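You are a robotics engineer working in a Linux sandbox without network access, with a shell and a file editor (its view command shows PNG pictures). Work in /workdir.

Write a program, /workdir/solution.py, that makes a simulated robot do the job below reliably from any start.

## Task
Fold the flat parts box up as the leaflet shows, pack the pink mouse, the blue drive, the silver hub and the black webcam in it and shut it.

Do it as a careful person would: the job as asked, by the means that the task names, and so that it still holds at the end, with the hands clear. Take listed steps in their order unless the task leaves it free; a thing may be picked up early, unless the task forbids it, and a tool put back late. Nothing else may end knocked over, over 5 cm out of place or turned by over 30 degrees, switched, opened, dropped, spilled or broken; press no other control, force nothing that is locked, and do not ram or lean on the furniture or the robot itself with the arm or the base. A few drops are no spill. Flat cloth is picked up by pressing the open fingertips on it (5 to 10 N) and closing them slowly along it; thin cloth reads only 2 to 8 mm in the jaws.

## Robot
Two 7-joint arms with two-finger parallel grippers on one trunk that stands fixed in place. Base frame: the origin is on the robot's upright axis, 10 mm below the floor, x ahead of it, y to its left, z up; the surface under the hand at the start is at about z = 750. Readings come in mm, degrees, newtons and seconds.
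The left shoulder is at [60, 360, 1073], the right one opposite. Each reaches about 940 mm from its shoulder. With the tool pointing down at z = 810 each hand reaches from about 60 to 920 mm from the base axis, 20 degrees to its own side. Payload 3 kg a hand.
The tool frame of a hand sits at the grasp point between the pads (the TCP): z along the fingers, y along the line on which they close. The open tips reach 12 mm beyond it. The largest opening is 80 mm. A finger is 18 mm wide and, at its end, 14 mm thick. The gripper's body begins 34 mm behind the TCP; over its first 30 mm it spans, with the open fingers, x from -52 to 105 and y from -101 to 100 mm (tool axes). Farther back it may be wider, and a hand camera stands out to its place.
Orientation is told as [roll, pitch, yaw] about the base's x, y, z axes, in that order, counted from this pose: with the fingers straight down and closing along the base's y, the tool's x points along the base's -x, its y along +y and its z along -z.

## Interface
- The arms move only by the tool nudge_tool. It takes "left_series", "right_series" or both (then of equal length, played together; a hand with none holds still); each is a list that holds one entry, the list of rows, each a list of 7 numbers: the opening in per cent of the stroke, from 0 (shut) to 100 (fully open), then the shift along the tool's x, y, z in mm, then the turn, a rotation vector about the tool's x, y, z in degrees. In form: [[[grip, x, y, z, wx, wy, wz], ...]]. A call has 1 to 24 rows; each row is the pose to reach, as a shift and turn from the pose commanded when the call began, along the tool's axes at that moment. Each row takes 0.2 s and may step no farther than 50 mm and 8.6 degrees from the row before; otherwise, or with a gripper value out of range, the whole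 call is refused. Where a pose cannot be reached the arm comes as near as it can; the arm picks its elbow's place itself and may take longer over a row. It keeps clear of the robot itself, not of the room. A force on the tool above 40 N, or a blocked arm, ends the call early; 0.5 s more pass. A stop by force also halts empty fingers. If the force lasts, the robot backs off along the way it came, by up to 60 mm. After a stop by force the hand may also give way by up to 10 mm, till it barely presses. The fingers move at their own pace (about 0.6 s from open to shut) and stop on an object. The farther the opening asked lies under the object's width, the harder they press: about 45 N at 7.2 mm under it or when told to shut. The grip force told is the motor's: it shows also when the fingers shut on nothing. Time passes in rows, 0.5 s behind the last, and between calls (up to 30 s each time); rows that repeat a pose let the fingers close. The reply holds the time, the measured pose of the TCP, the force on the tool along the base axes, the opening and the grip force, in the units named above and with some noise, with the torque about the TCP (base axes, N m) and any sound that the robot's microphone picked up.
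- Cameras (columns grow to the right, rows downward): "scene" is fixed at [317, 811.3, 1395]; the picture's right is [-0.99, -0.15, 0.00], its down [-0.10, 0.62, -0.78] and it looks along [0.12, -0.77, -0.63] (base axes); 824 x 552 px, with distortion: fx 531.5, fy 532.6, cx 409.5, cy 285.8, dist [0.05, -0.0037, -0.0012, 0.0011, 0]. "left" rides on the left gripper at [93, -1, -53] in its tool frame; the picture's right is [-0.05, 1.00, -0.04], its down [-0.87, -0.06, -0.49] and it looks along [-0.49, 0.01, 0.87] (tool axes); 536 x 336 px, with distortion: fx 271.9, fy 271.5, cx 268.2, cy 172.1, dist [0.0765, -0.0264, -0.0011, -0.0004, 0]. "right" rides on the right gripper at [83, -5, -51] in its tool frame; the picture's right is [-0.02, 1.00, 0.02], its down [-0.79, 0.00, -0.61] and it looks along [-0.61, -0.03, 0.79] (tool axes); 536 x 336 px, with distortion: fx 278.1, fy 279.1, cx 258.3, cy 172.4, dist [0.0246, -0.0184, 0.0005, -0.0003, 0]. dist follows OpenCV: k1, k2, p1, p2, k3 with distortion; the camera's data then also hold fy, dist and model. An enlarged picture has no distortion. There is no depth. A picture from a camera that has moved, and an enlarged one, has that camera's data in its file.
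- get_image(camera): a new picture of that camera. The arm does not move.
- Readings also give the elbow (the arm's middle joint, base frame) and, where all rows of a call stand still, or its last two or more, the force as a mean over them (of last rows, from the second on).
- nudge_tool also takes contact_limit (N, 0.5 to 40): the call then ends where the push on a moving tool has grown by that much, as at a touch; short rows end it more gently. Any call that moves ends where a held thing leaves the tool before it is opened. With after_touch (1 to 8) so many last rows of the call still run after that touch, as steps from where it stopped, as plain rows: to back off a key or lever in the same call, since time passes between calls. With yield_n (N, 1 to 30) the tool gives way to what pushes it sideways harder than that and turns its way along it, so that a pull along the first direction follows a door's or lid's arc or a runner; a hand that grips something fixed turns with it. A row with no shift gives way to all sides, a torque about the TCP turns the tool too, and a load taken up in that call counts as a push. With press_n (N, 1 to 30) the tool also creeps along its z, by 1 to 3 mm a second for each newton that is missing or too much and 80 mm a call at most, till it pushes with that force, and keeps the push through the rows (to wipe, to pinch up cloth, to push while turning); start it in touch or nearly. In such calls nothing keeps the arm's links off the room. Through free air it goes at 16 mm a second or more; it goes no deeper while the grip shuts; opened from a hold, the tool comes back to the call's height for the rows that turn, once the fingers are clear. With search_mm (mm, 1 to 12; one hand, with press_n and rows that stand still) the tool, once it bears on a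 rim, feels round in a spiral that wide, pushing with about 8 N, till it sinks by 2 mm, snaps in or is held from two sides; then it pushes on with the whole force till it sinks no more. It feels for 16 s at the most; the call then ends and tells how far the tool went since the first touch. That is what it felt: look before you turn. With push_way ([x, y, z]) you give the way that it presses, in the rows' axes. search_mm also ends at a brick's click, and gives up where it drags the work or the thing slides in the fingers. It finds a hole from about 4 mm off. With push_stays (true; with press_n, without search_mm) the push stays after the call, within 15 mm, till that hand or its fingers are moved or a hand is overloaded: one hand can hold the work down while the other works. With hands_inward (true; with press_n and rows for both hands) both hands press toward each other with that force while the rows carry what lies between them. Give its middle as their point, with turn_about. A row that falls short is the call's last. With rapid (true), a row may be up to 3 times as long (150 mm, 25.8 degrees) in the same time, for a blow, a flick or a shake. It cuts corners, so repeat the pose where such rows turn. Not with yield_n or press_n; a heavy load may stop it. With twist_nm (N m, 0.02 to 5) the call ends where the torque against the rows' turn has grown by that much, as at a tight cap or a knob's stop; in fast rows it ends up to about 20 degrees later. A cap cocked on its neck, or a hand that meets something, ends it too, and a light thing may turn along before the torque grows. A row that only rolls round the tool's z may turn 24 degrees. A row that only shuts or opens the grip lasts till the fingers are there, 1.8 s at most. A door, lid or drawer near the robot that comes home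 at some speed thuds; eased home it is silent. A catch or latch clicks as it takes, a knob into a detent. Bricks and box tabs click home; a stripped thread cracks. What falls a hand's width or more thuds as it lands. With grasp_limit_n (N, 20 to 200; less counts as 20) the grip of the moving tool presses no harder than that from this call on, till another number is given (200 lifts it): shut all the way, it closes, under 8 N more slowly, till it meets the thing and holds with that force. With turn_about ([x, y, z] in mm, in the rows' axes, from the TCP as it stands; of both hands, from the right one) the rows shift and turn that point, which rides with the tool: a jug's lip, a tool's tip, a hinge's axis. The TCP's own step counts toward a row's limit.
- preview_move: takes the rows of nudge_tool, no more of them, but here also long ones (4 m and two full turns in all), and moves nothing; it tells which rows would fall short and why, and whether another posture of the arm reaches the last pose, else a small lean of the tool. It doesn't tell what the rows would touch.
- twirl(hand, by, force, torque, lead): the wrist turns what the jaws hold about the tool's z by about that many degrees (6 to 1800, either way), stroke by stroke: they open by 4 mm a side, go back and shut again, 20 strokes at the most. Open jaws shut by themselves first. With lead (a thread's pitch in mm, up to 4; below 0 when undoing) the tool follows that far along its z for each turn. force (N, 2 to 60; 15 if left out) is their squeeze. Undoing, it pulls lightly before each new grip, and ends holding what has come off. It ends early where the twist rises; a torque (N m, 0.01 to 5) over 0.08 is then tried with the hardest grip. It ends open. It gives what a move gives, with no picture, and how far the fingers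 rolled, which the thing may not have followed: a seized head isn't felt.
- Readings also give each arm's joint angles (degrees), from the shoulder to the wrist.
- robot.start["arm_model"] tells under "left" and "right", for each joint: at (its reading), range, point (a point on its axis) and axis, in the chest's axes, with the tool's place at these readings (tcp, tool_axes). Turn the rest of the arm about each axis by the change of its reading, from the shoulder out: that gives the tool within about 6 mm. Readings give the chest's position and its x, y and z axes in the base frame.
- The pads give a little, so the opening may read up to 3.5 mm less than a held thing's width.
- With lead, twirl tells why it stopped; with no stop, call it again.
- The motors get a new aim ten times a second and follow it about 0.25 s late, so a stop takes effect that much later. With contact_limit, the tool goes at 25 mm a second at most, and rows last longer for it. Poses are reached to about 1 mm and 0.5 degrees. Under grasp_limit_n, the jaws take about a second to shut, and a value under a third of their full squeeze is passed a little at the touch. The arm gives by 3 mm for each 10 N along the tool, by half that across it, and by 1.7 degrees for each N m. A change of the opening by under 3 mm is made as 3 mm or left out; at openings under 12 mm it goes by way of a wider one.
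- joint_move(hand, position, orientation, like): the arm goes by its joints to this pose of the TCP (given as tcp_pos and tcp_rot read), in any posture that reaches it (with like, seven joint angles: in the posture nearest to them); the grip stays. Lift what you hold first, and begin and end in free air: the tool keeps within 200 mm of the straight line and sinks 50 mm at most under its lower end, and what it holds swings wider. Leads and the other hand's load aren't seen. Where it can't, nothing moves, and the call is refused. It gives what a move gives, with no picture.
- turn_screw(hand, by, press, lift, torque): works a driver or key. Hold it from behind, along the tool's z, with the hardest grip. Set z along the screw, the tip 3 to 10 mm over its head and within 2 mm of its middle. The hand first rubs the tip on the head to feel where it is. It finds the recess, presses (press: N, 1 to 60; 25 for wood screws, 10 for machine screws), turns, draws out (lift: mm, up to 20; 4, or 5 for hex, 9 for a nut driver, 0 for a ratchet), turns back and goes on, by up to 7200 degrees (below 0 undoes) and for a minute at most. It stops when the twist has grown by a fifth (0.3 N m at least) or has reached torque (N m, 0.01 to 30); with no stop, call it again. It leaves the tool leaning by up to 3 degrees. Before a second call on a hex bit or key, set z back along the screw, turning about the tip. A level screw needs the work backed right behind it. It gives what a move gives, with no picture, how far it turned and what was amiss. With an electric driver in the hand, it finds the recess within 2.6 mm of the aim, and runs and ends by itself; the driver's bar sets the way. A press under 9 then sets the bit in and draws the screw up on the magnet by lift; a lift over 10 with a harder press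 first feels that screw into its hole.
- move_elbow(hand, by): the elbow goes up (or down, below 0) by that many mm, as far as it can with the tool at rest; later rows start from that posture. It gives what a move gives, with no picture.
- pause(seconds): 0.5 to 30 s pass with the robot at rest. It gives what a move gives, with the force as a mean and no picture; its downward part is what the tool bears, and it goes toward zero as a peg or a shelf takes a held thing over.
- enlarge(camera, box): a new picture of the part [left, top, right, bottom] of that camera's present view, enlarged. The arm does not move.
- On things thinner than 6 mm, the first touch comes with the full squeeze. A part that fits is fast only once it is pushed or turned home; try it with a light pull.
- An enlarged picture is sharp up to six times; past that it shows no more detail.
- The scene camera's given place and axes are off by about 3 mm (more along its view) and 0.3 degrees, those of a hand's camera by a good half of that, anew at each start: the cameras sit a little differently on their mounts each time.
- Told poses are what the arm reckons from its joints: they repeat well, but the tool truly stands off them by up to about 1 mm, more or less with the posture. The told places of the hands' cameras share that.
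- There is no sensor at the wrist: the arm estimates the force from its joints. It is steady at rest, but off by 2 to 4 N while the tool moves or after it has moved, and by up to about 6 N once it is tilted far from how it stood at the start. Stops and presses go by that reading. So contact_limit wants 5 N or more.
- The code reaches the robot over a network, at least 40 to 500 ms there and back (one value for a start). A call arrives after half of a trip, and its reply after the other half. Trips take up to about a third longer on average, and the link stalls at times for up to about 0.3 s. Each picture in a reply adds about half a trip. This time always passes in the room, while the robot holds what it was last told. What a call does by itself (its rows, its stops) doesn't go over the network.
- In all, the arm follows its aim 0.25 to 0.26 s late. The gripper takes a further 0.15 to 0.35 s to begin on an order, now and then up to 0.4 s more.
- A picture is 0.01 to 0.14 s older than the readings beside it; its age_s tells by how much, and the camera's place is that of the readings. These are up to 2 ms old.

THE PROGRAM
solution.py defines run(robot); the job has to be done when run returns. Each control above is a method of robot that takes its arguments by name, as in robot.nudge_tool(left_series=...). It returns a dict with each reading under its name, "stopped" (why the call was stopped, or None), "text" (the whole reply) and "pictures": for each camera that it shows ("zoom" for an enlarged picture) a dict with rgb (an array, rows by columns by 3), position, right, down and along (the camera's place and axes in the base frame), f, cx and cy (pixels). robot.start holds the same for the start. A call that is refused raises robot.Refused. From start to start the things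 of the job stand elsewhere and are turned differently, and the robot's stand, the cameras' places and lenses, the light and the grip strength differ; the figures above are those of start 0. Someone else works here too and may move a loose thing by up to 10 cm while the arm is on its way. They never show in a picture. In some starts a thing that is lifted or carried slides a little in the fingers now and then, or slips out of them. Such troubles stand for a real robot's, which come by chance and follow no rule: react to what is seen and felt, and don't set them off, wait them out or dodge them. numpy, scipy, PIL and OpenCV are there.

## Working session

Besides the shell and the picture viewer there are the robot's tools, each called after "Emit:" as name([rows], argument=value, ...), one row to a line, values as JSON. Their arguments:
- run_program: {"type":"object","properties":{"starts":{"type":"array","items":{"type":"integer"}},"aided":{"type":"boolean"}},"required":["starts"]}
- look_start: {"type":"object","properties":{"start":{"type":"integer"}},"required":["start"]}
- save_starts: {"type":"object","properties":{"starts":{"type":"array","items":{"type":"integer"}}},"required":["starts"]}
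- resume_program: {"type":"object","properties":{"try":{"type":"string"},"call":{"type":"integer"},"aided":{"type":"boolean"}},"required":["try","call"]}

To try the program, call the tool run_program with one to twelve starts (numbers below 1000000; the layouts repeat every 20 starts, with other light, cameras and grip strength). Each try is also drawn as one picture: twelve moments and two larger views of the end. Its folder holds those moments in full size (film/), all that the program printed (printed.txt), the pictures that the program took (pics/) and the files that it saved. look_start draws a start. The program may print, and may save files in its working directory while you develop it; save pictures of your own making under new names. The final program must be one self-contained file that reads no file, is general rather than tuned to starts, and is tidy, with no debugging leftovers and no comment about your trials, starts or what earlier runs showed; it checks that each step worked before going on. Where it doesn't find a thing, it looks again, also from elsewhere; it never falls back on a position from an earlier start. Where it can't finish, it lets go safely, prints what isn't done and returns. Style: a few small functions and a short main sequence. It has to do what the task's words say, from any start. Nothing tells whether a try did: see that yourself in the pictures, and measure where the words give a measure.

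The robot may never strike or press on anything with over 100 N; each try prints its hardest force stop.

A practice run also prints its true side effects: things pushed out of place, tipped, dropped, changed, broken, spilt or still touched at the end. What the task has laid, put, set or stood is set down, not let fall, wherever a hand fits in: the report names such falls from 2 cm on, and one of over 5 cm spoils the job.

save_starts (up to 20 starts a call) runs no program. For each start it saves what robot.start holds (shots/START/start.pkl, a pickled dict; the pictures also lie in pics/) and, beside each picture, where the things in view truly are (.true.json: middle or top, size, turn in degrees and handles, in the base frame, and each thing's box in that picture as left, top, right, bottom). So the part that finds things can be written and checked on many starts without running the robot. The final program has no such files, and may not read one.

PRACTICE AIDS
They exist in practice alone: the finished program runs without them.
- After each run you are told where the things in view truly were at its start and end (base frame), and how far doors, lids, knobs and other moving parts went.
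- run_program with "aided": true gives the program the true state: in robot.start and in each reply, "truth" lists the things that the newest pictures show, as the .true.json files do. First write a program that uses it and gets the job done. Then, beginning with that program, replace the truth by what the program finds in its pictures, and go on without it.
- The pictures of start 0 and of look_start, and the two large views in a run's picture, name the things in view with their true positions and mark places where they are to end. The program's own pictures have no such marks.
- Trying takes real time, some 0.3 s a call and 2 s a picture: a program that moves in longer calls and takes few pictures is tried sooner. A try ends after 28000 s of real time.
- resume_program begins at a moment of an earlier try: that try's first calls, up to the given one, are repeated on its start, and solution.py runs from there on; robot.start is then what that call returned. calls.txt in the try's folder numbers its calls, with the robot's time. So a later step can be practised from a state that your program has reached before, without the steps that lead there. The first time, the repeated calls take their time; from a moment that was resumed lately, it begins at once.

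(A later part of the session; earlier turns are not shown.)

View /workdir/pics/m0.png

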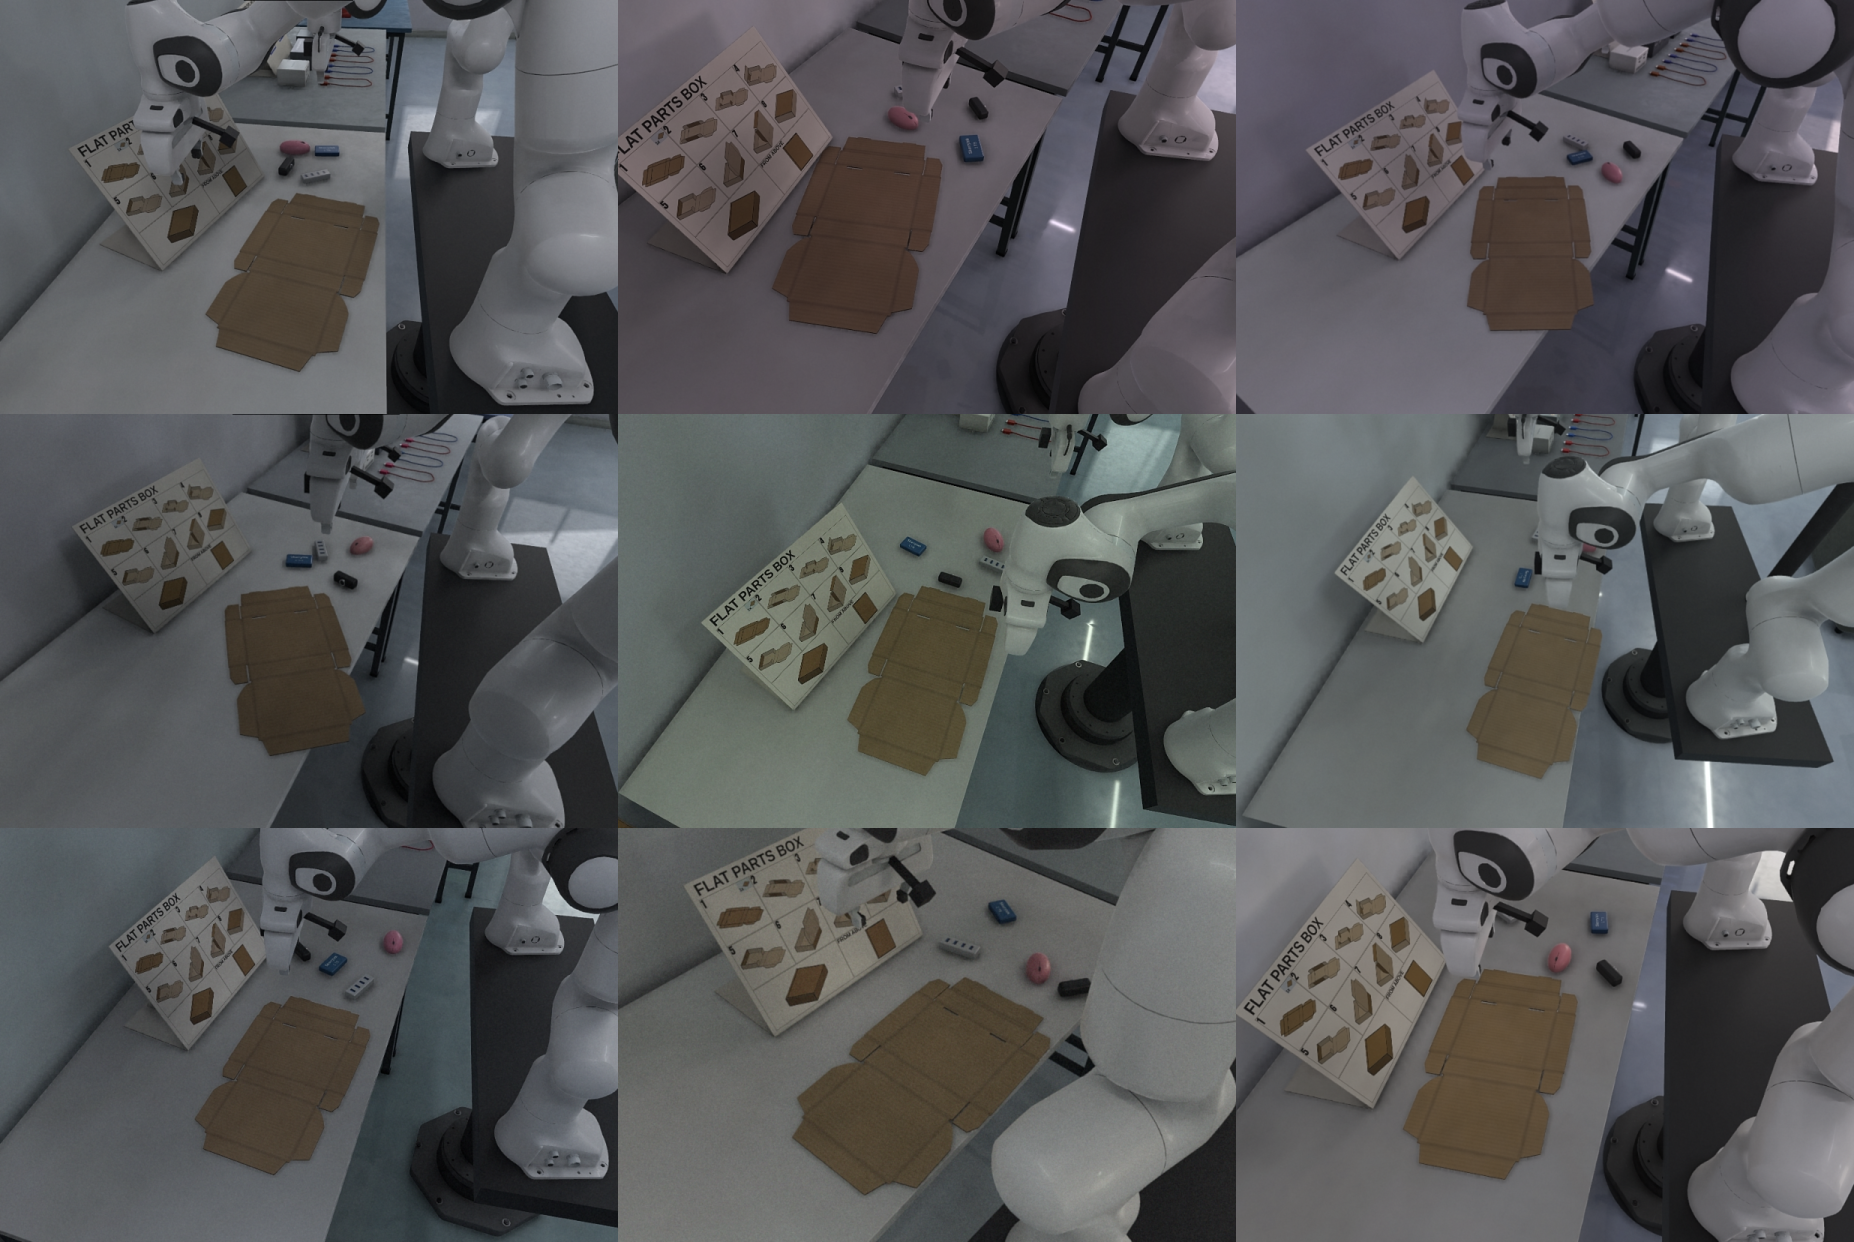

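View /workdir/pics/m1.png

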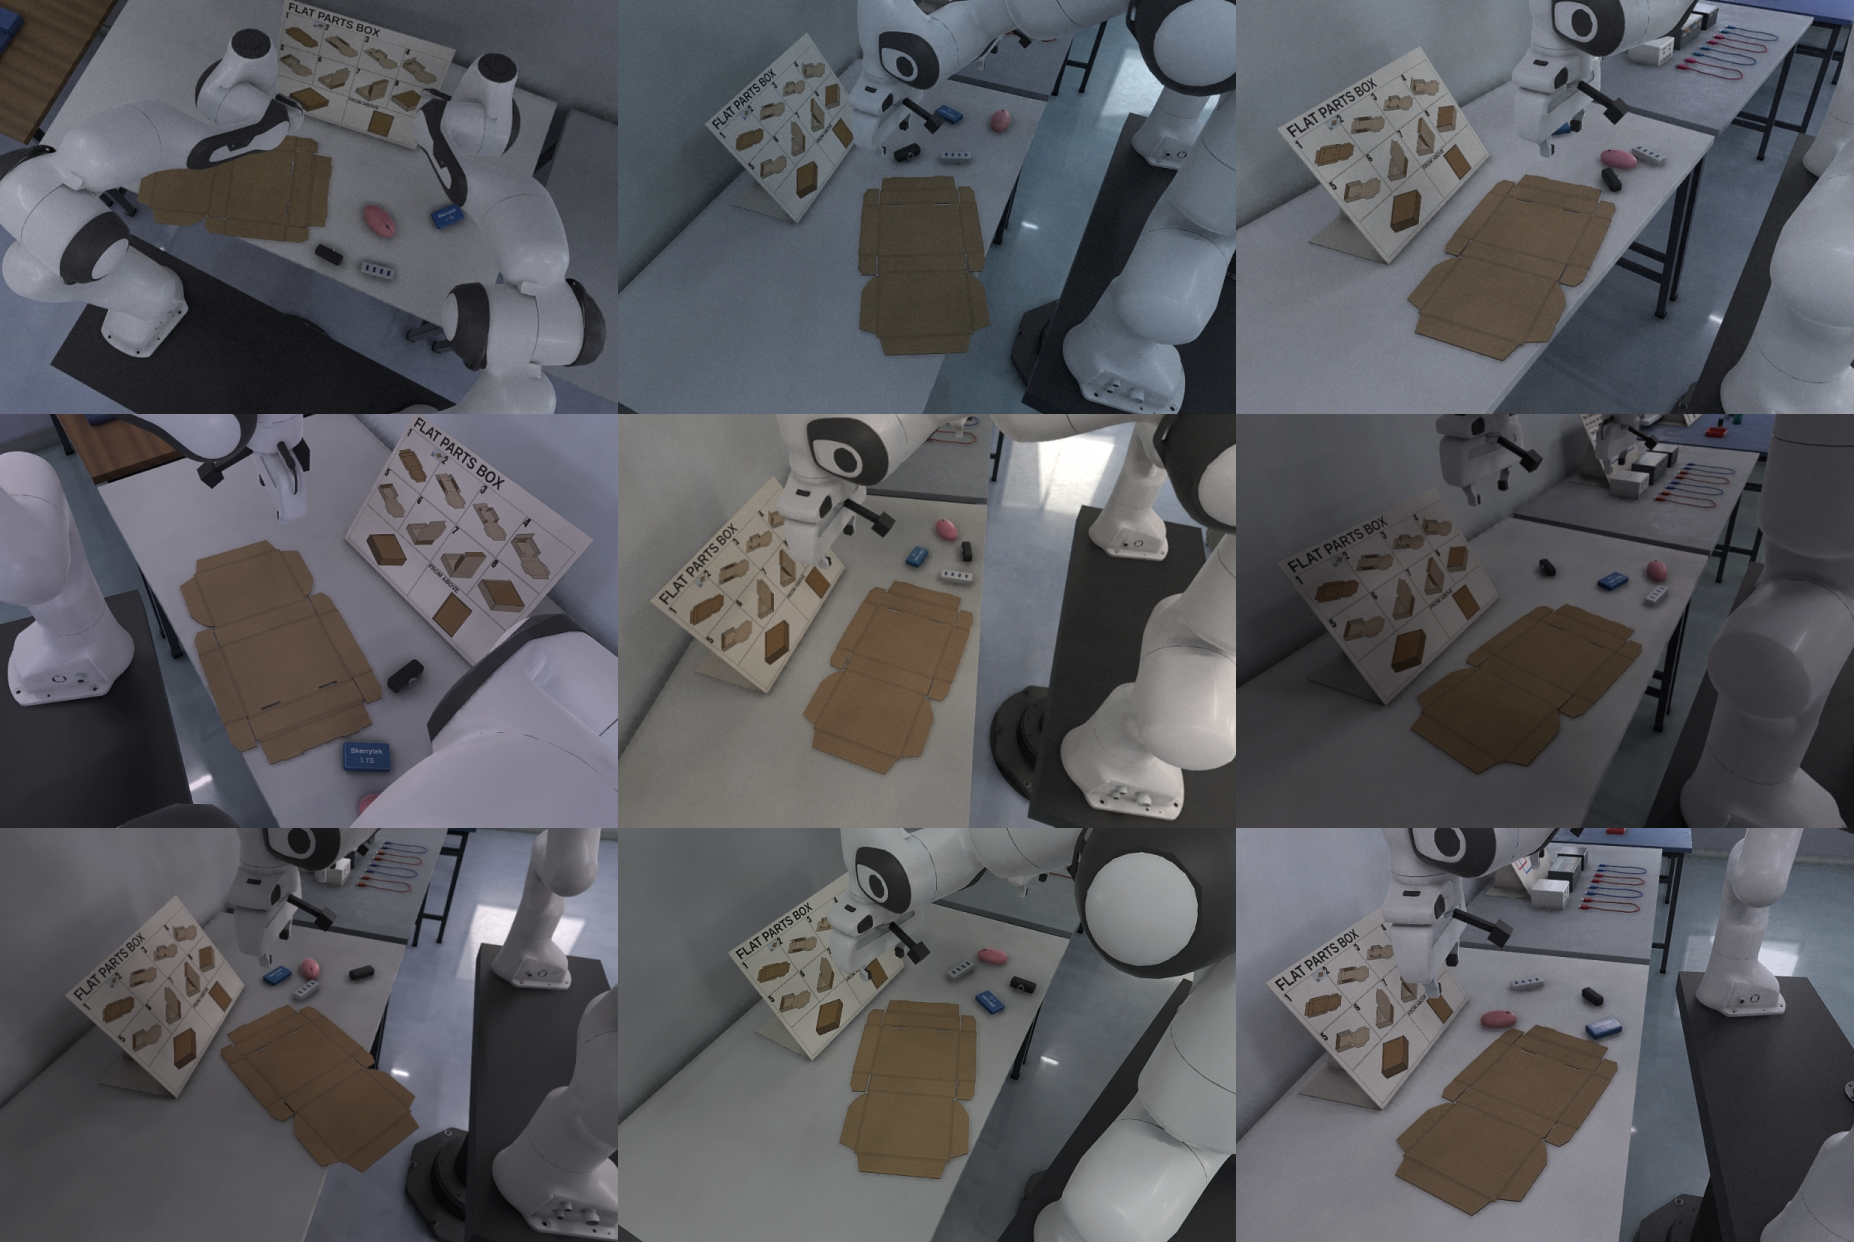

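```bash
cd /workdir; cat > solution.py <<'E'
import numpy as np, cv2, json
def save(n,r,c='zoom'):
    cv2.imwrite(n+'.png', r['pictures'][c]['rgb'][:,:,::-1])
def run(robot):
    print(json.dumps(robot.start.get('truth')))
    r=robot.enlarge(camera='scene',box=[460,0,800,340]); print(r['text']); print({k:v for k,v in r['pictures']['zoom'].items() if k!='rgb'}, r['pictures']['zoom']['rgb'].shape)
    r=robot.enlarge(camera='scene',box=[230,160,530,480]); print(json.dumps(r.get('truth')))
    r=robot.enlarge(camera='scene',box=[300,320,520,480]); print(json.dumps(r.get('truth')))
    r=robot.enlarge(camera='scene',box=[230,160,450,320]); print(json.dumps(r.get('truth')))
    r=robot.enlarge(camera='scene',box=[250,0,450,150])
    r=robot.joint_move(hand='left',position=[520,330,1000],orientation=[0,-10,15]); print(r['text'])
    r=robot.get_image(camera='left'); print(r['text']); print(json.dumps(r.get('truth')))
    r=robot.enlarge(camera='left',box=[0,0,536,336])
    r=robot.nudge_tool(left_series=[[[100,0,0,-5,0,0,0]]]); print(r['text'], r['pictures'].keys())
    print([a for a in dir(robot) if not a.startswith('_')])
E
```

```text
(no output)
```

Emit:
run_program(starts=[12], aided=true)

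```text
start 12: the program ran to its end; ended at 5 s after 9 calls; force stops 0; side effects: none; picture: runs/002_start12/film.png
truly, at the start (base frame, mm): flat parts box middle [391.0, 219.0, 740.0], turned 3.0 degrees; pink mouse middle [449.0, -101.0, 755.0], turned -125.0 degrees; flat parts box inside top [391.0, 221.0, 741.0], turned 3.0 degrees; blue drive middle [458.0, -7.0, 747.0], turned -22.0 degrees; silver hub middle [618.0, -48.0, 747.0], turned -4.0 degrees; black webcam middle [589.0, 109.0, 752.0], turned 20.0 degrees; flat parts box back wall middle [386.0, 323.0, 740.0], turned to -0.0 degrees (shut 90.0, open 0.0); flat parts box right back ear middle [510.0, 328.0, 740.0], turned to 0.0 degrees (shut 90.0, open 0.0); flat parts box lid middle [381.0, 422.0, 740.0], turned to 0.0 degrees (shut 90.0, open 0.0); flat parts box right lid wing middle [495.0, 430.0, 740.0], turned to 0.0 degrees (shut 90.0, open 0.0); flat parts box right side middle [515.0, 225.0, 740.0], turned to 0.0 degrees (shut 90.0, open 0.0); flat parts box left back ear middle [262.0, 317.0, 740.0], turned to 0.0 degrees (shut 90.0, open 0.0); flat parts box left lid wing middle [267.0, 420.0, 740.0], turned to 0.0 degrees (shut 90.0, open 0.0); flat parts box left side middle [267.0, 213.0, 740.0], turned to 0.0 degrees (shut 90.0, open 0.0); flat parts box lid flap middle [377.0, 516.0, 740.0], turned to 0.0 degrees (shut 90.0, open 0.0); flat parts box front wall middle [396.0, 115.0, 740.0], turned to -0.0 degrees (shut 90.0, open 0.0)
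truly, at the end (base frame, mm): flat parts box middle [391.0, 219.0, 740.0], turned 3.0 degrees; pink mouse middle [449.0, -101.0, 755.0], turned -125.0 degrees; flat parts box inside top [391.0, 221.0, 741.0], turned 3.0 degrees; blue drive middle [458.0, -7.0, 747.0], turned -22.0 degrees; silver hub middle [618.0, -48.0, 747.0], turned -4.0 degrees; black webcam middle [589.0, 109.0, 752.0], turned 20.0 degrees; flat parts box right back ear middle [510.0, 328.0, 740.0], turned to 0.0 degrees (shut 90.0, open 0.0); flat parts box right lid wing middle [495.0, 430.0, 740.0], turned to 0.0 degrees (shut 90.0, open 0.0); flat parts box right side middle [515.0, 225.0, 740.0], turned to 0.0 degrees (shut 90.0, open 0.0); flat parts box back wall middle [386.0, 323.0, 740.0], turned to -0.0 degrees (shut 90.0, open 0.0); box leaflet middle [767.0, 303.0, 871.0], turned -76.0 degrees; flat parts box lid middle [381.0, 422.0, 740.0], turned to 0.0 degrees (shut 90.0, open 0.0); flat parts box right front ear middle [520.0, 118.0, 740.0], turned to -0.0 degrees (shut 90.0, open 0.0); flat parts box lid flap middle [377.0, 516.0, 740.0], turned to 0.0 degrees (shut 90.0, open 0.0); flat parts box front wall middle [396.0, 115.0, 740.0], turned to -0.0 degrees (shut 90.0, open 0.0); flat parts box left back ear middle [262.0, 317.0, 740.0], turned to 0.0 degrees (shut 90.0, open 0.0)
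truly, parts that move: flat parts box back wall turns from 90 (shut) to 0 (open) degrees: -0 at the start, -0 to -0 on the way, -0 at the end; flat parts box right back ear turns from 90 (shut) to 0 (open) degrees: 0 at the start, 0 to 0 on the way, 0 at the end; flat parts box lid turns from 90 (shut) to 0 (open) degrees: 0 at the start, 0 to 0 on the way, 0 at the end; flat parts box right lid wing turns from 90 (shut) to 0 (open) degrees: 0 at the start, 0 to 0 on the way, 0 at the end; flat parts box right side turns from 90 (shut) to 0 (open) degrees: 0 at the start, 0 to 0 on the way, 0 at the end; flat parts box left back ear turns from 90 (shut) to 0 (open) degrees: 0 at the start, 0 to 0 on the way, 0 at the end; flat parts box left lid wing turns from 90 (shut) to 0 (open) degrees: 0 at the start, 0 to 0 on the way, 0 at the end; flat parts box left side turns from 90 (shut) to 0 (open) degrees: 0 at the start, 0 to 0 on the way, 0 at the end
0], "handles": [[507.0, 441.0, 740.0]], "moves": "turns", "axis": [0.05, -1.0, 0.0], "pivot": [478.0, 427.0, 740.0], "now": 0.0, "shut_open": [90.0, 0.0]}, {"name": "flat parts box right side", "centre": [515.0, 225.0, 740.0], "moves": "turns", "axis": [0.05, -1.0, 0.0], "pivot": [492.0, 224.0, 740.0], "now": 0.0, "shut_open": [90.0, 0.0]}, {"name": "flat parts box back wall", "centre": [386.0, 323.0, 740.0], "moves": "turns", "axis": [1.0, 0.05, 0.0], "pivot": [387.0, 300.0, 740.0], "now": -0.0, "shut_open": [90.0, 0.0]}, {"name": "box leaflet", "centre": [767.0, 303.0, 871.0], "size": [420.0, 193.0, 265.0], "yaw": -76.0, "tilt": 0, "foot_top_z": [738.0, 1004.0]}, {"name": "flat parts box lid", "centre": [381.0, 422.0, 740.0], "moves": "turns", "axis": [1.0, 0.05, 0.0], "pivot": [385.0, 345.0, 740.0], "now": 0.0, "shut_open":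 [90.0, 0.0]}, {"name": "flat parts box right front ear", "centre": [520.0, 118.0, 740.0], "handles": [[516.0, 96.0, 740.0]], "moves": "turns", "axis": [-1.0, -0.05, 0.0], "pivot": [519.0, 147.0, 740.0], "now": -0.0, "shut_open": [90.0, 0.0]}, {"name": "flat parts box lid flap", "centre": [377.0, 516.0, 740.0], "handles": [[376.0, 527.0, 740.0]], "moves": "turns", "axis": [1.0, 0.05, 0.0], "pivot": [378.0, 498.0, 740.0], "now": 0.0, "shut_open": [90.0, 0.0]}, {"name": "flat parts box front wall", "centre": [396.0, 115.0, 740.0], "moves": "turns", "axis": [-1.0, -0.05, 0.0], "pivot": [394.0, 137.0, 740.0], "now": -0.0, "shut_open": [90.0, 0.0]}, {"name": "flat parts box left back ear", "centre": [262.0, 317.0, 740.0], "handles": [[270.0, 336.0, 740.0]], "moves": "turns", "axis": [1.0, 0.05, 0.0], "pivot": [262.0, 291.0, 740.0], "now": 0.0, "shut_open": [90.0, 0.0]}]
clock: 5.3
left_tcp_pos: [519.0, 329.5, 1005.3]
left_tcp_rot: [0.2, -10.0, 15.1]
left_contact_force: [1.5, 1.2, -2.1]
left_ft_torque: [-0.09, 0.14, -0.33]
left_finger_gap: 80.0
left_grip_force: 0.1
left_joint angles: [-2.0, -14.0, 6.7, 147.4, -3.3, 37.2, 22.1]
left_elbow: [64.2, 350.9, 1398.9]
right_tcp_pos: [629.9, -197.5, 994.0]
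right_tcp_rot: [0.0, 0.0, 0.0]
right_contact_force: [0.3, -0.8, 1.0]
right_ft_torque: [0.14, -0.05, 0.01]
right_finger_gap: 80.0
right_grip_force: 0.1
right_joint angles: [11.4, 12.3, 4.7, 114.4, -1.3, 53.4, 16.8]
right_elbow: [203.1, -323.9, 1364.0]
left joints allow a turn about the tool's z of: [240.0, -100.0]
chest position: [-0.0, -0.0, 1073.0]
chest axes: [[1.0, 0.0, 0.0], [0.0, 1.0, 0.0], [0.0, 0.0, 1.0]] dict_keys([])
['Refused', 'start']
```

```bash
cd /workdir; ls -R runs/002_start12 | head -60; cat runs/002_start12/calls.txt; cut -c1-400 runs/002_start12/printed.txt | head -40
```

```text
runs/002_start12:
calls.txt
film
film.png
pics
printed.txt
solution.py

runs/002_start12/film:
00_0s.png
01_0s.png
02_0s.png
03_5s.png
04_5s.png
05_5s.png
06_5s.png
07_5s.png
08_5s.png
09_5s.png
10_5s.png
11_5s.png

runs/002_start12/pics:
000_left.json
000_left.png
000_right.json
000_right.png
000_scene.json
000_scene.png
001_zoom.json
001_zoom.png
002_zoom.json
002_zoom.png
003_zoom.json
003_zoom.png
004_zoom.json
004_zoom.png
005_zoom.json
005_zoom.png
007_left.json
007_left.png
008_zoom.json
008_zoom.png
1 0.1 s enlarge
2 0.6 s enlarge
3 0.9 s enlarge
4 1.3 s enlarge
5 1.8 s enlarge
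6 3.6 s joint_move
7 3.8 s get_image
8 4.2 s enlarge
9 5.3 s nudge_tool
[{"name": "flat parts box", "centre": [391.0, 219.0, 740.0], "size": [203.0, 163.0, 3.0], "yaw": 3.0, "tilt": 0, "foot_top_z": [738.0, 741.0]}, {"name": "pink mouse", "centre": [449.0, -101.0, 755.0], "size": [50.0, 85.0, 33.0], "yaw": -125.0, "tilt": 0, "foot_top_z": [738.0, 771.0]}, {"name": "flat parts box inside", "top": [391.0, 221.0, 741.0], "size": [176.0, 126.0], "yaw": 3.0}, {"name": "blu
1.63 times; it has an f, cx and cy of its own
{'position': array([ 224.8, -317.1, 1629.8]), 'right': array([ 0.9374, -0.3484,  0.    ]), 'down': array([-0.2826, -0.7603, -0.5848]), 'along': array([ 0.2037,  0.5482, -0.8112]), 'f': 1193.8, 'cx': 146.1, 'cy': 448.6, 'age_s': 0.121} (549, 824, 3)
[{"name": "flat parts box", "centre": [391.0, 219.0, 740.0], "size": [203.0, 163.0, 3.0], "yaw": 3.0, "tilt": 0, "foot_top_z": [738.0, 741.0]}, {"name": "pink mouse", "centre": [449.0, -101.0, 755.0], "size": [50.0, 85.0, 33.0], "yaw": -125.0, "tilt": 0, "foot_top_z": [738.0, 771.0]}, {"name": "flat parts box inside", "top": [391.0, 221.0, 741.0], "size": [176.0, 126.0], "yaw": 3.0}, {"name": "blu
[{"name": "flat parts box", "centre": [391.0, 219.0, 740.0], "size": [203.0, 163.0, 3.0], "yaw": 3.0, "tilt": 0, "foot_top_z": [738.0, 741.0]}, {"name": "pink mouse", "centre": [449.0, -101.0, 755.0], "size": [50.0, 85.0, 33.0], "yaw": -125.0, "tilt": 0, "foot_top_z": [738.0, 771.0]}, {"name": "flat parts box inside", "top": [391.0, 221.0, 741.0], "size": [176.0, 126.0], "yaw": 3.0}, {"name": "blu
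[{"name": "flat parts box", "centre": [391.0, 219.0, 740.0], "size": [203.0, 163.0, 3.0], "yaw": 3.0, "tilt": 0, "foot_top_z": [738.0, 741.0]}, {"name": "pink mouse", "centre": [449.0, -101.0, 755.0], "size": [50.0, 85.0, 33.0], "yaw": -125.0, "tilt": 0, "foot_top_z": [738.0, 771.0]}, {"name": "flat parts box inside", "top": [391.0, 221.0, 741.0], "size": [176.0, 126.0], "yaw": 3.0}, {"name": "blu
clock: 3.6
left_tcp_pos: [520.0, 329.9, 1000.0]
left_tcp_rot: [0.3, -10.0, 15.1]
left_contact_force: [0.6, 1.1, -0.4]
left_ft_torque: [-0.23, -0.13, -0.05]
left_finger_gap: 80.0
left_grip_force: 0.2
left_joint angles: [-2.1, -13.2, 6.7, 147.5, -3.5, 36.3, 22.3]
left_elbow: [67.9, 351.1, 1399.0]
right_tcp_pos: [630.0, -197.7, 994.0]
right_tcp_rot: [0.0, 0.0, 0.0]
right_contact_force: [0.2, -0.1, 1.1]
right_ft_torque: [0.07, -0.02, -0.04]
right_finger_gap: 80.0
right_grip_force: 0.1
right_joint angles: [11.4, 12.3, 4.7, 114.4, -1.3, 53.3, 16.8]
right_elbow: [203.1, -323.9, 1364.0]
chest position: [-0.0, -0.0, 1073.0]
chest axes: [[1.0, -0.0001, 0.0], [0.0001, 1.0, 0.0001], [0.0, -0.0001, 1.0]]
taken
[{"name": "flat parts box", "centre": [391.0, 219.0, 740.0], "size": [203.0, 163.0, 3.0], "yaw": 3.0, "tilt": 0, "foot_top_z": [738.0, 741.0]}, {"name": "pink mouse", "centre": [449.0, -101.0, 755.0], "size": [50.0, 85.0, 33.0], "yaw": -125.0, "tilt": 0, "foot_top_z": [738.0, 771.0]}, {"name": "flat parts box inside", "top": [391.0, 221.0, 741.0], "size": [176.0, 126.0], "yaw": 3.0}, {"name": "blu
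clock: 5.3
left_tcp_pos: [519.0, 329.5, 1005.3]
left_tcp_rot: [0.2, -10.0, 15.1]
left_contact_force: [1.5, 1.2, -2.1]
left_ft_torque: [-0.09, 0.14, -0.33]
left_finger_gap: 80.0
left_grip_force: 0.1
left_joint angles: [-2.0, -14.0, 6.7, 147.4, -3.3, 37.2, 22.1]
left_elbow: [64.2, 350.9, 1398.9]
right_tcp_pos: [629.9, -197.5, 994.0]
right_tcp_rot: [0.0, 0.0, 0.0]
right_contact_force: [0.3, -0.8, 1.0]
right_ft_torque: [0.14, -0.05, 0.01]
```

View /workdir/runs/002_start12/film.png

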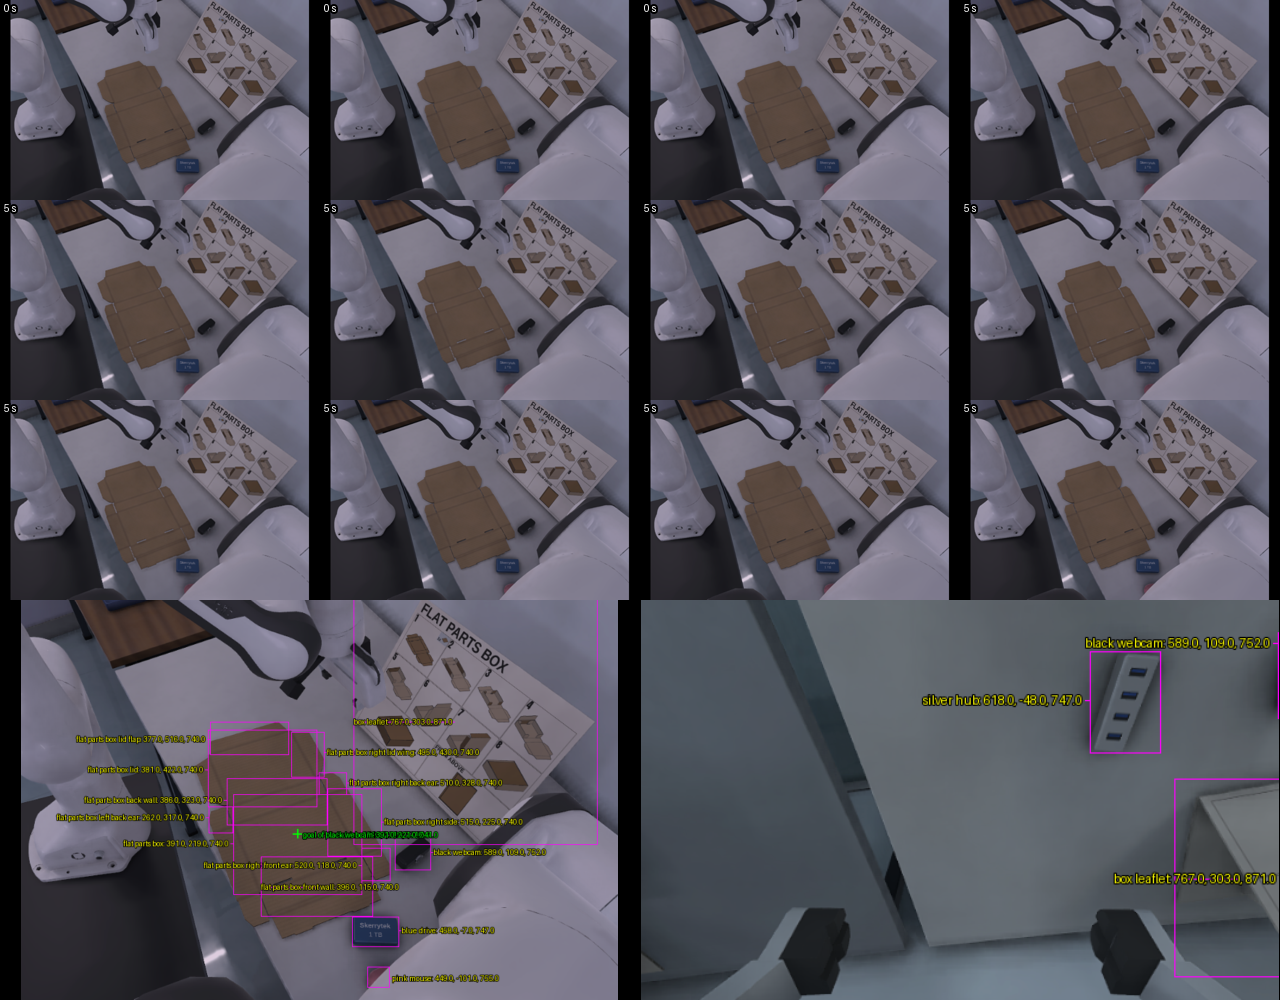

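View /workdir/runs/002_start12/pics/001_zoom.png

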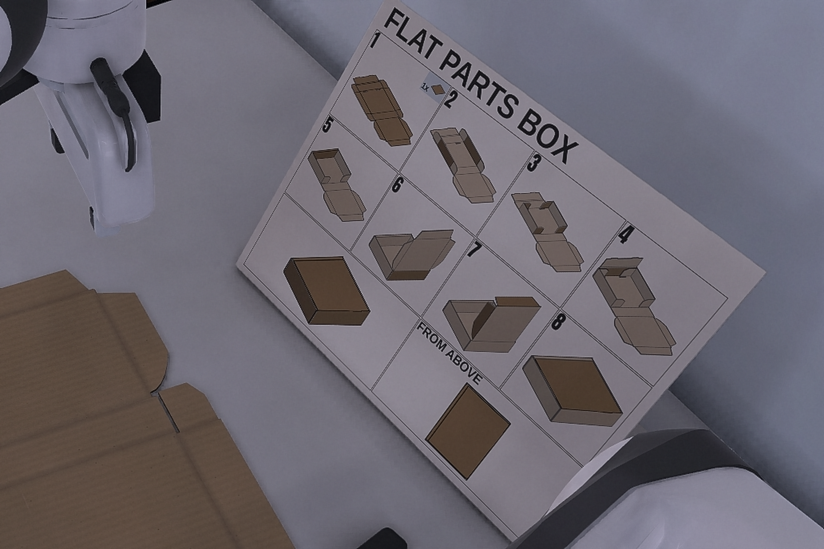

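View /workdir/runs/002_start12/pics/003_zoom.png

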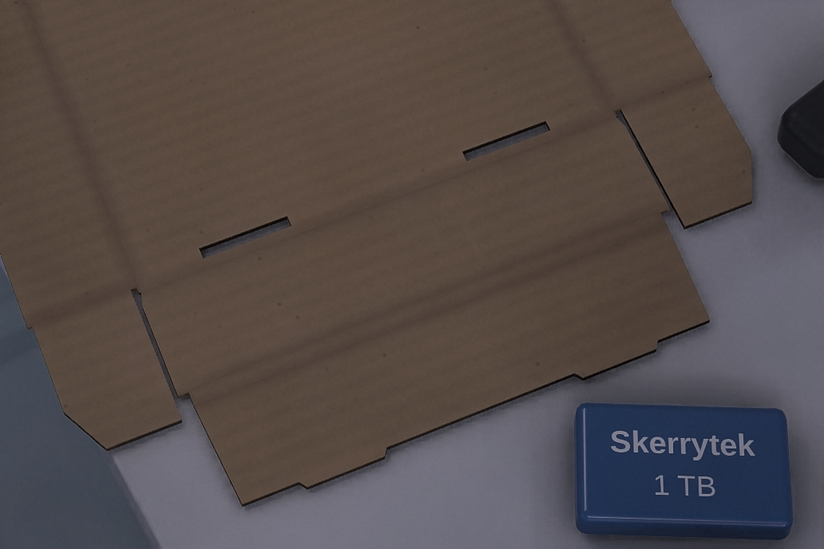

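View /workdir/runs/002_start12/pics/005_zoom.png

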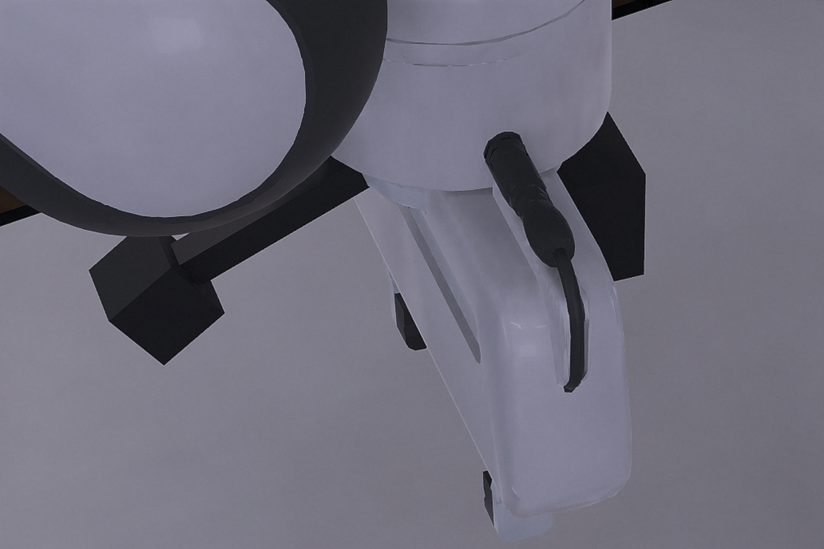

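```bash
cd /workdir; cat > solution.py <<'E'
import numpy as np, cv2, json
def run(robot):
    # zoom px -> scene px
    s=1/1.63
    def P(u,v): return (630+(u-412)*s, 170+(v-274.5)*s)
    for (u,v) in [(385,105),(462,160),(548,228),(632,305),(337,183),(412,252),(492,322),(572,388)]:
        x,y=P(u,v)
        robot.enlarge(camera='scene',box=[x-69,max(0,y-46),x+69,y+46])
    for (x,y) in [(280,200),(380,200),(280,290),(400,260),(320,420),(470,360),(400,430)]:
        robot.enlarge(camera='scene',box=[x-90,y-60,x+90,y+60])
    r=robot.joint_move(hand='left',position=[520,300,1000],orientation=[0,-20,15])
    robot.get_image(camera='left')
E
```

```text
(no output)
```

Emit:
run_program(starts=[12])

```text
start 12: the program crashed; ended at 1 s after 4 calls; force stops 0; side effects: none; picture: runs/003_start12/film.png
truly, at the start (base frame, mm): flat parts box middle [391.0, 219.0, 740.0], turned 3.0 degrees; pink mouse middle [449.0, -101.0, 755.0], turned -125.0 degrees; flat parts box inside top [391.0, 221.0, 741.0], turned 3.0 degrees; blue drive middle [458.0, -7.0, 747.0], turned -22.0 degrees; silver hub middle [618.0, -48.0, 747.0], turned -4.0 degrees; black webcam middle [589.0, 109.0, 752.0], turned 20.0 degrees; flat parts box back wall middle [386.0, 323.0, 740.0], turned to -0.0 degrees (shut 90.0, open 0.0); flat parts box right back ear middle [510.0, 328.0, 740.0], turned to 0.0 degrees (shut 90.0, open 0.0); flat parts box lid middle [381.0, 422.0, 740.0], turned to 0.0 degrees (shut 90.0, open 0.0); flat parts box right lid wing middle [495.0, 430.0, 740.0], turned to 0.0 degrees (shut 90.0, open 0.0); flat parts box right side middle [515.0, 225.0, 740.0], turned to 0.0 degrees (shut 90.0, open 0.0); flat parts box left back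 ear middle [262.0, 317.0, 740.0], turned to 0.0 degrees (shut 90.0, open 0.0); flat parts box left lid wing middle [267.0, 420.0, 740.0], turned to 0.0 degrees (shut 90.0, open 0.0); flat parts box left side middle [267.0, 213.0, 740.0], turned to 0.0 degrees (shut 90.0, open 0.0); flat parts box lid flap middle [377.0, 516.0, 740.0], turned to 0.0 degrees (shut 90.0, open 0.0); flat parts box front wall middle [396.0, 115.0, 740.0], turned to -0.0 degrees (shut 90.0, open 0.0)
truly, at the end (base frame, mm): flat parts box middle [391.0, 219.0, 740.0], turned 3.0 degrees; pink mouse middle [449.0, -101.0, 755.0], turned -125.0 degrees; flat parts box inside top [391.0, 221.0, 741.0], turned 3.0 degrees; blue drive middle [458.0, -7.0, 747.0], turned -22.0 degrees; silver hub middle [618.0, -48.0, 747.0], turned -4.0 degrees; black webcam middle [589.0, 109.0, 752.0], turned 20.0 degrees; flat parts box back wall middle [386.0, 323.0, 740.0], turned to -0.0 degrees (shut 90.0, open 0.0); flat parts box right back ear middle [510.0, 328.0, 740.0], turned to 0.0 degrees (shut 90.0, open 0.0); flat parts box lid middle [381.0, 422.0, 740.0], turned to 0.0 degrees (shut 90.0, open 0.0); flat parts box right lid wing middle [495.0, 430.0, 740.0], turned to 0.0 degrees (shut 90.0, open 0.0); flat parts box right side middle [515.0, 225.0, 740.0], turned to 0.0 degrees (shut 90.0, open 0.0); flat parts box left back ear middle [262.0, 317.0, 740.0], turned to 0.0 degrees (shut 90.0, open 0.0); flat parts box left lid wing middle [267.0, 420.0, 740.0], turned to 0.0 degrees (shut 90.0, open 0.0); flat parts box left side middle [267.0, 213.0, 740.0], turned to 0.0 degrees (shut 90.0, open 0.0); flat parts box lid flap middle [377.0, 516.0, 740.0], turned to 0.0 degrees (shut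 90.0, open 0.0); flat parts box front wall middle [396.0, 115.0, 740.0], turned to -0.0 degrees (shut 90.0, open 0.0)
truly, parts that move: flat parts box back wall turns from 90 (shut) to 0 (open) degrees: -0 at the start, -0 to -0 on the way, -0 at the end; flat parts box right back ear turns from 90 (shut) to 0 (open) degrees: 0 at the start, 0 to 0 on the way, 0 at the end; flat parts box lid turns from 90 (shut) to 0 (open) degrees: 0 at the start, 0 to 0 on the way, 0 at the end; flat parts box right lid wing turns from 90 (shut) to 0 (open) degrees: 0 at the start, 0 to 0 on the way, 0 at the end; flat parts box right side turns from 90 (shut) to 0 (open) degrees: 0 at the start, 0 to 0 on the way, 0 at the end; flat parts box left back ear turns from 90 (shut) to 0 (open) degrees: 0 at the start, 0 to 0 on the way, 0 at the end; flat parts box left lid wing turns from 90 (shut) to 0 (open) degrees: 0 at the start, 0 to 0 on the way, 0 at the end; flat parts box left side turns from 90 (shut) to 0 (open) degrees: 0 at the start, 0 to 0 on the way, 0 at the end
Traceback (most recent call last):
  File "solution.py", line 8, in run
    robot.enlarge(camera='scene',box=[x-69,max(0,y-46),x+69,y+46])
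    ~~~~~~~~~~~~~^^^^^^^^^^^^^^^^^^^^^^^^^^^^^^^^^^^^^^^^^^^^^^^^^
Refused: 833.9693251533743 is not a number from 0 to 824
```

```bash
cd /workdir; ls runs; cat > dev/leaf.py <<'E'
import cv2,numpy as np,json,glob
d=sorted(glob.glob('runs/*_start12'))[-1]
ims=[]
for i in range(1,9):
    im=cv2.imread(f'{d}/pics/{i:03d}_zoom.png')
    h,w=im.shape[:2]
    M=cv2.getRotationMatrix2D((w/2,h/2),40,1.0)
    im=cv2.warpAffine(im,M,(w,h))[40:500,150:680]
    ims.append(np.clip(im*1.7,0,255).astype(np.uint8))
cv2.imwrite('pics/leaf.png',np.vstack([np.hstack(ims[:4]),np.hstack(ims[4:])]))
E
python3 dev/leaf.py
```

```text
002_start12
003_start12[ WARN:0@0.062] global loadsave.cpp:275 findDecoder imread_('runs/003_start12/pics/004_zoom.png'): can't open/read file: check file path/integrity
Traceback (most recent call last):
  File "/workdir/dev/leaf.py", line 6, in <module>
    h,w=im.shape[:2]
        ^^^^^^^^
AttributeError: 'NoneType' object has no attribute 'shape'
```

View /workdir/pics/leaf.png

```text
The path /workdir/pics/leaf.png does not exist. Please provide a valid path.
```

```bash
cd /workdir; sed -i 's/x,y=P(u,v)/x,y=P(u,v); x=min(x,754)/' solution.py
```

```text
(no output)
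```

Emit:
run_program(starts=[12], aided=true)

```text
start 12: the program ran to its end; ended at 8 s after 17 calls; force stops 0; side effects: none; picture: runs/004_start12/film.png
truly, at the start (base frame, mm): flat parts box middle [391.0, 219.0, 740.0], turned 3.0 degrees; pink mouse middle [449.0, -101.0, 755.0], turned -125.0 degrees; flat parts box inside top [391.0, 221.0, 741.0], turned 3.0 degrees; blue drive middle [458.0, -7.0, 747.0], turned -22.0 degrees; silver hub middle [618.0, -48.0, 747.0], turned -4.0 degrees; black webcam middle [589.0, 109.0, 752.0], turned 20.0 degrees; flat parts box back wall middle [386.0, 323.0, 740.0], turned to -0.0 degrees (shut 90.0, open 0.0); flat parts box right back ear middle [510.0, 328.0, 740.0], turned to 0.0 degrees (shut 90.0, open 0.0); flat parts box lid middle [381.0, 422.0, 740.0], turned to 0.0 degrees (shut 90.0, open 0.0); flat parts box right lid wing middle [495.0, 430.0, 740.0], turned to 0.0 degrees (shut 90.0, open 0.0); flat parts box right side middle [515.0, 225.0, 740.0], turned to 0.0 degrees (shut 90.0, open 0.0); flat parts box left back ear middle [262.0, 317.0, 740.0], turned to 0.0 degrees (shut 90.0, open 0.0); flat parts box left lid wing middle [267.0, 420.0, 740.0], turned to 0.0 degrees (shut 90.0, open 0.0); flat parts box left side middle [267.0, 213.0, 740.0], turned to 0.0 degrees (shut 90.0, open 0.0); flat parts box lid flap middle [377.0, 516.0, 740.0], turned to 0.0 degrees (shut 90.0, open 0.0); flat parts box front wall middle [396.0, 115.0, 740.0], turned to -0.0 degrees (shut 90.0, open 0.0)
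truly, at the end (base frame, mm): flat parts box middle [391.0, 219.0, 740.0], turned 3.0 degrees; pink mouse middle [449.0, -101.0, 755.0], turned -125.0 degrees; flat parts box inside top [391.0, 221.0, 741.0], turned 3.0 degrees; blue drive middle [458.0, -7.0, 747.0], turned -22.0 degrees; silver hub middle [618.0, -48.0, 747.0], turned -4.0 degrees; black webcam middle [589.0, 109.0, 752.0], turned 20.0 degrees; flat parts box right back ear middle [510.0, 328.0, 740.0], turned to 0.0 degrees (shut 90.0, open 0.0); flat parts box right side middle [515.0, 225.0, 740.0], turned to 0.0 degrees (shut 90.0, open 0.0); flat parts box right lid wing middle [495.0, 430.0, 740.0], turned to 0.0 degrees (shut 90.0, open 0.0); flat parts box back wall middle [386.0, 323.0, 740.0], turned to -0.0 degrees (shut 90.0, open 0.0); box leaflet middle [767.0, 303.0, 871.0], turned -76.0 degrees; flat parts box right front ear middle [520.0, 118.0, 740.0], turned to -0.0 degrees (shut 90.0, open 0.0); flat parts box lid middle [381.0, 422.0, 740.0], turned to 0.0 degrees (shut 90.0, open 0.0); flat parts box front wall middle [396.0, 115.0, 740.0], turned to -0.0 degrees (shut 90.0, open 0.0); flat parts box wall top middle [397.0, 89.0, 740.0], turned to -0.0 degrees (shut 90.0, open 0.0); flat parts box left back ear middle [262.0, 317.0, 740.0], turned to 0.0 degrees (shut 90.0, open 0.0)
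truly, parts that move: flat parts box back wall turns from 90 (shut) to 0 (open) degrees: -0 at the start, -0 to -0 on the way, -0 at the end; flat parts box right back ear turns from 90 (shut) to 0 (open) degrees: 0 at the start, 0 to 0 on the way, 0 at the end; flat parts box lid turns from 90 (shut) to 0 (open) degrees: 0 at the start, 0 to 0 on the way, 0 at the end; flat parts box right lid wing turns from 90 (shut) to 0 (open) degrees: 0 at the start, 0 to 0 on the way, 0 at the end; flat parts box right side turns from 90 (shut) to 0 (open) degrees: 0 at the start, 0 to 0 on the way, 0 at the end; flat parts box left back ear turns from 90 (shut) to 0 (open) degrees: 0 at the start, 0 to 0 on the way, 0 at the end; flat parts box left lid wing turns from 90 (shut) to 0 (open) degrees: 0 at the start, 0 to 0 on the way, 0 at the end; flat parts box left side turns from 90 (shut) to 0 (open) degrees: 0 at the start, 0 to 0 on the way, 0 at the end
```

```bash
cd /workdir; python3 dev/leaf.py
```

```text
(no output)
```

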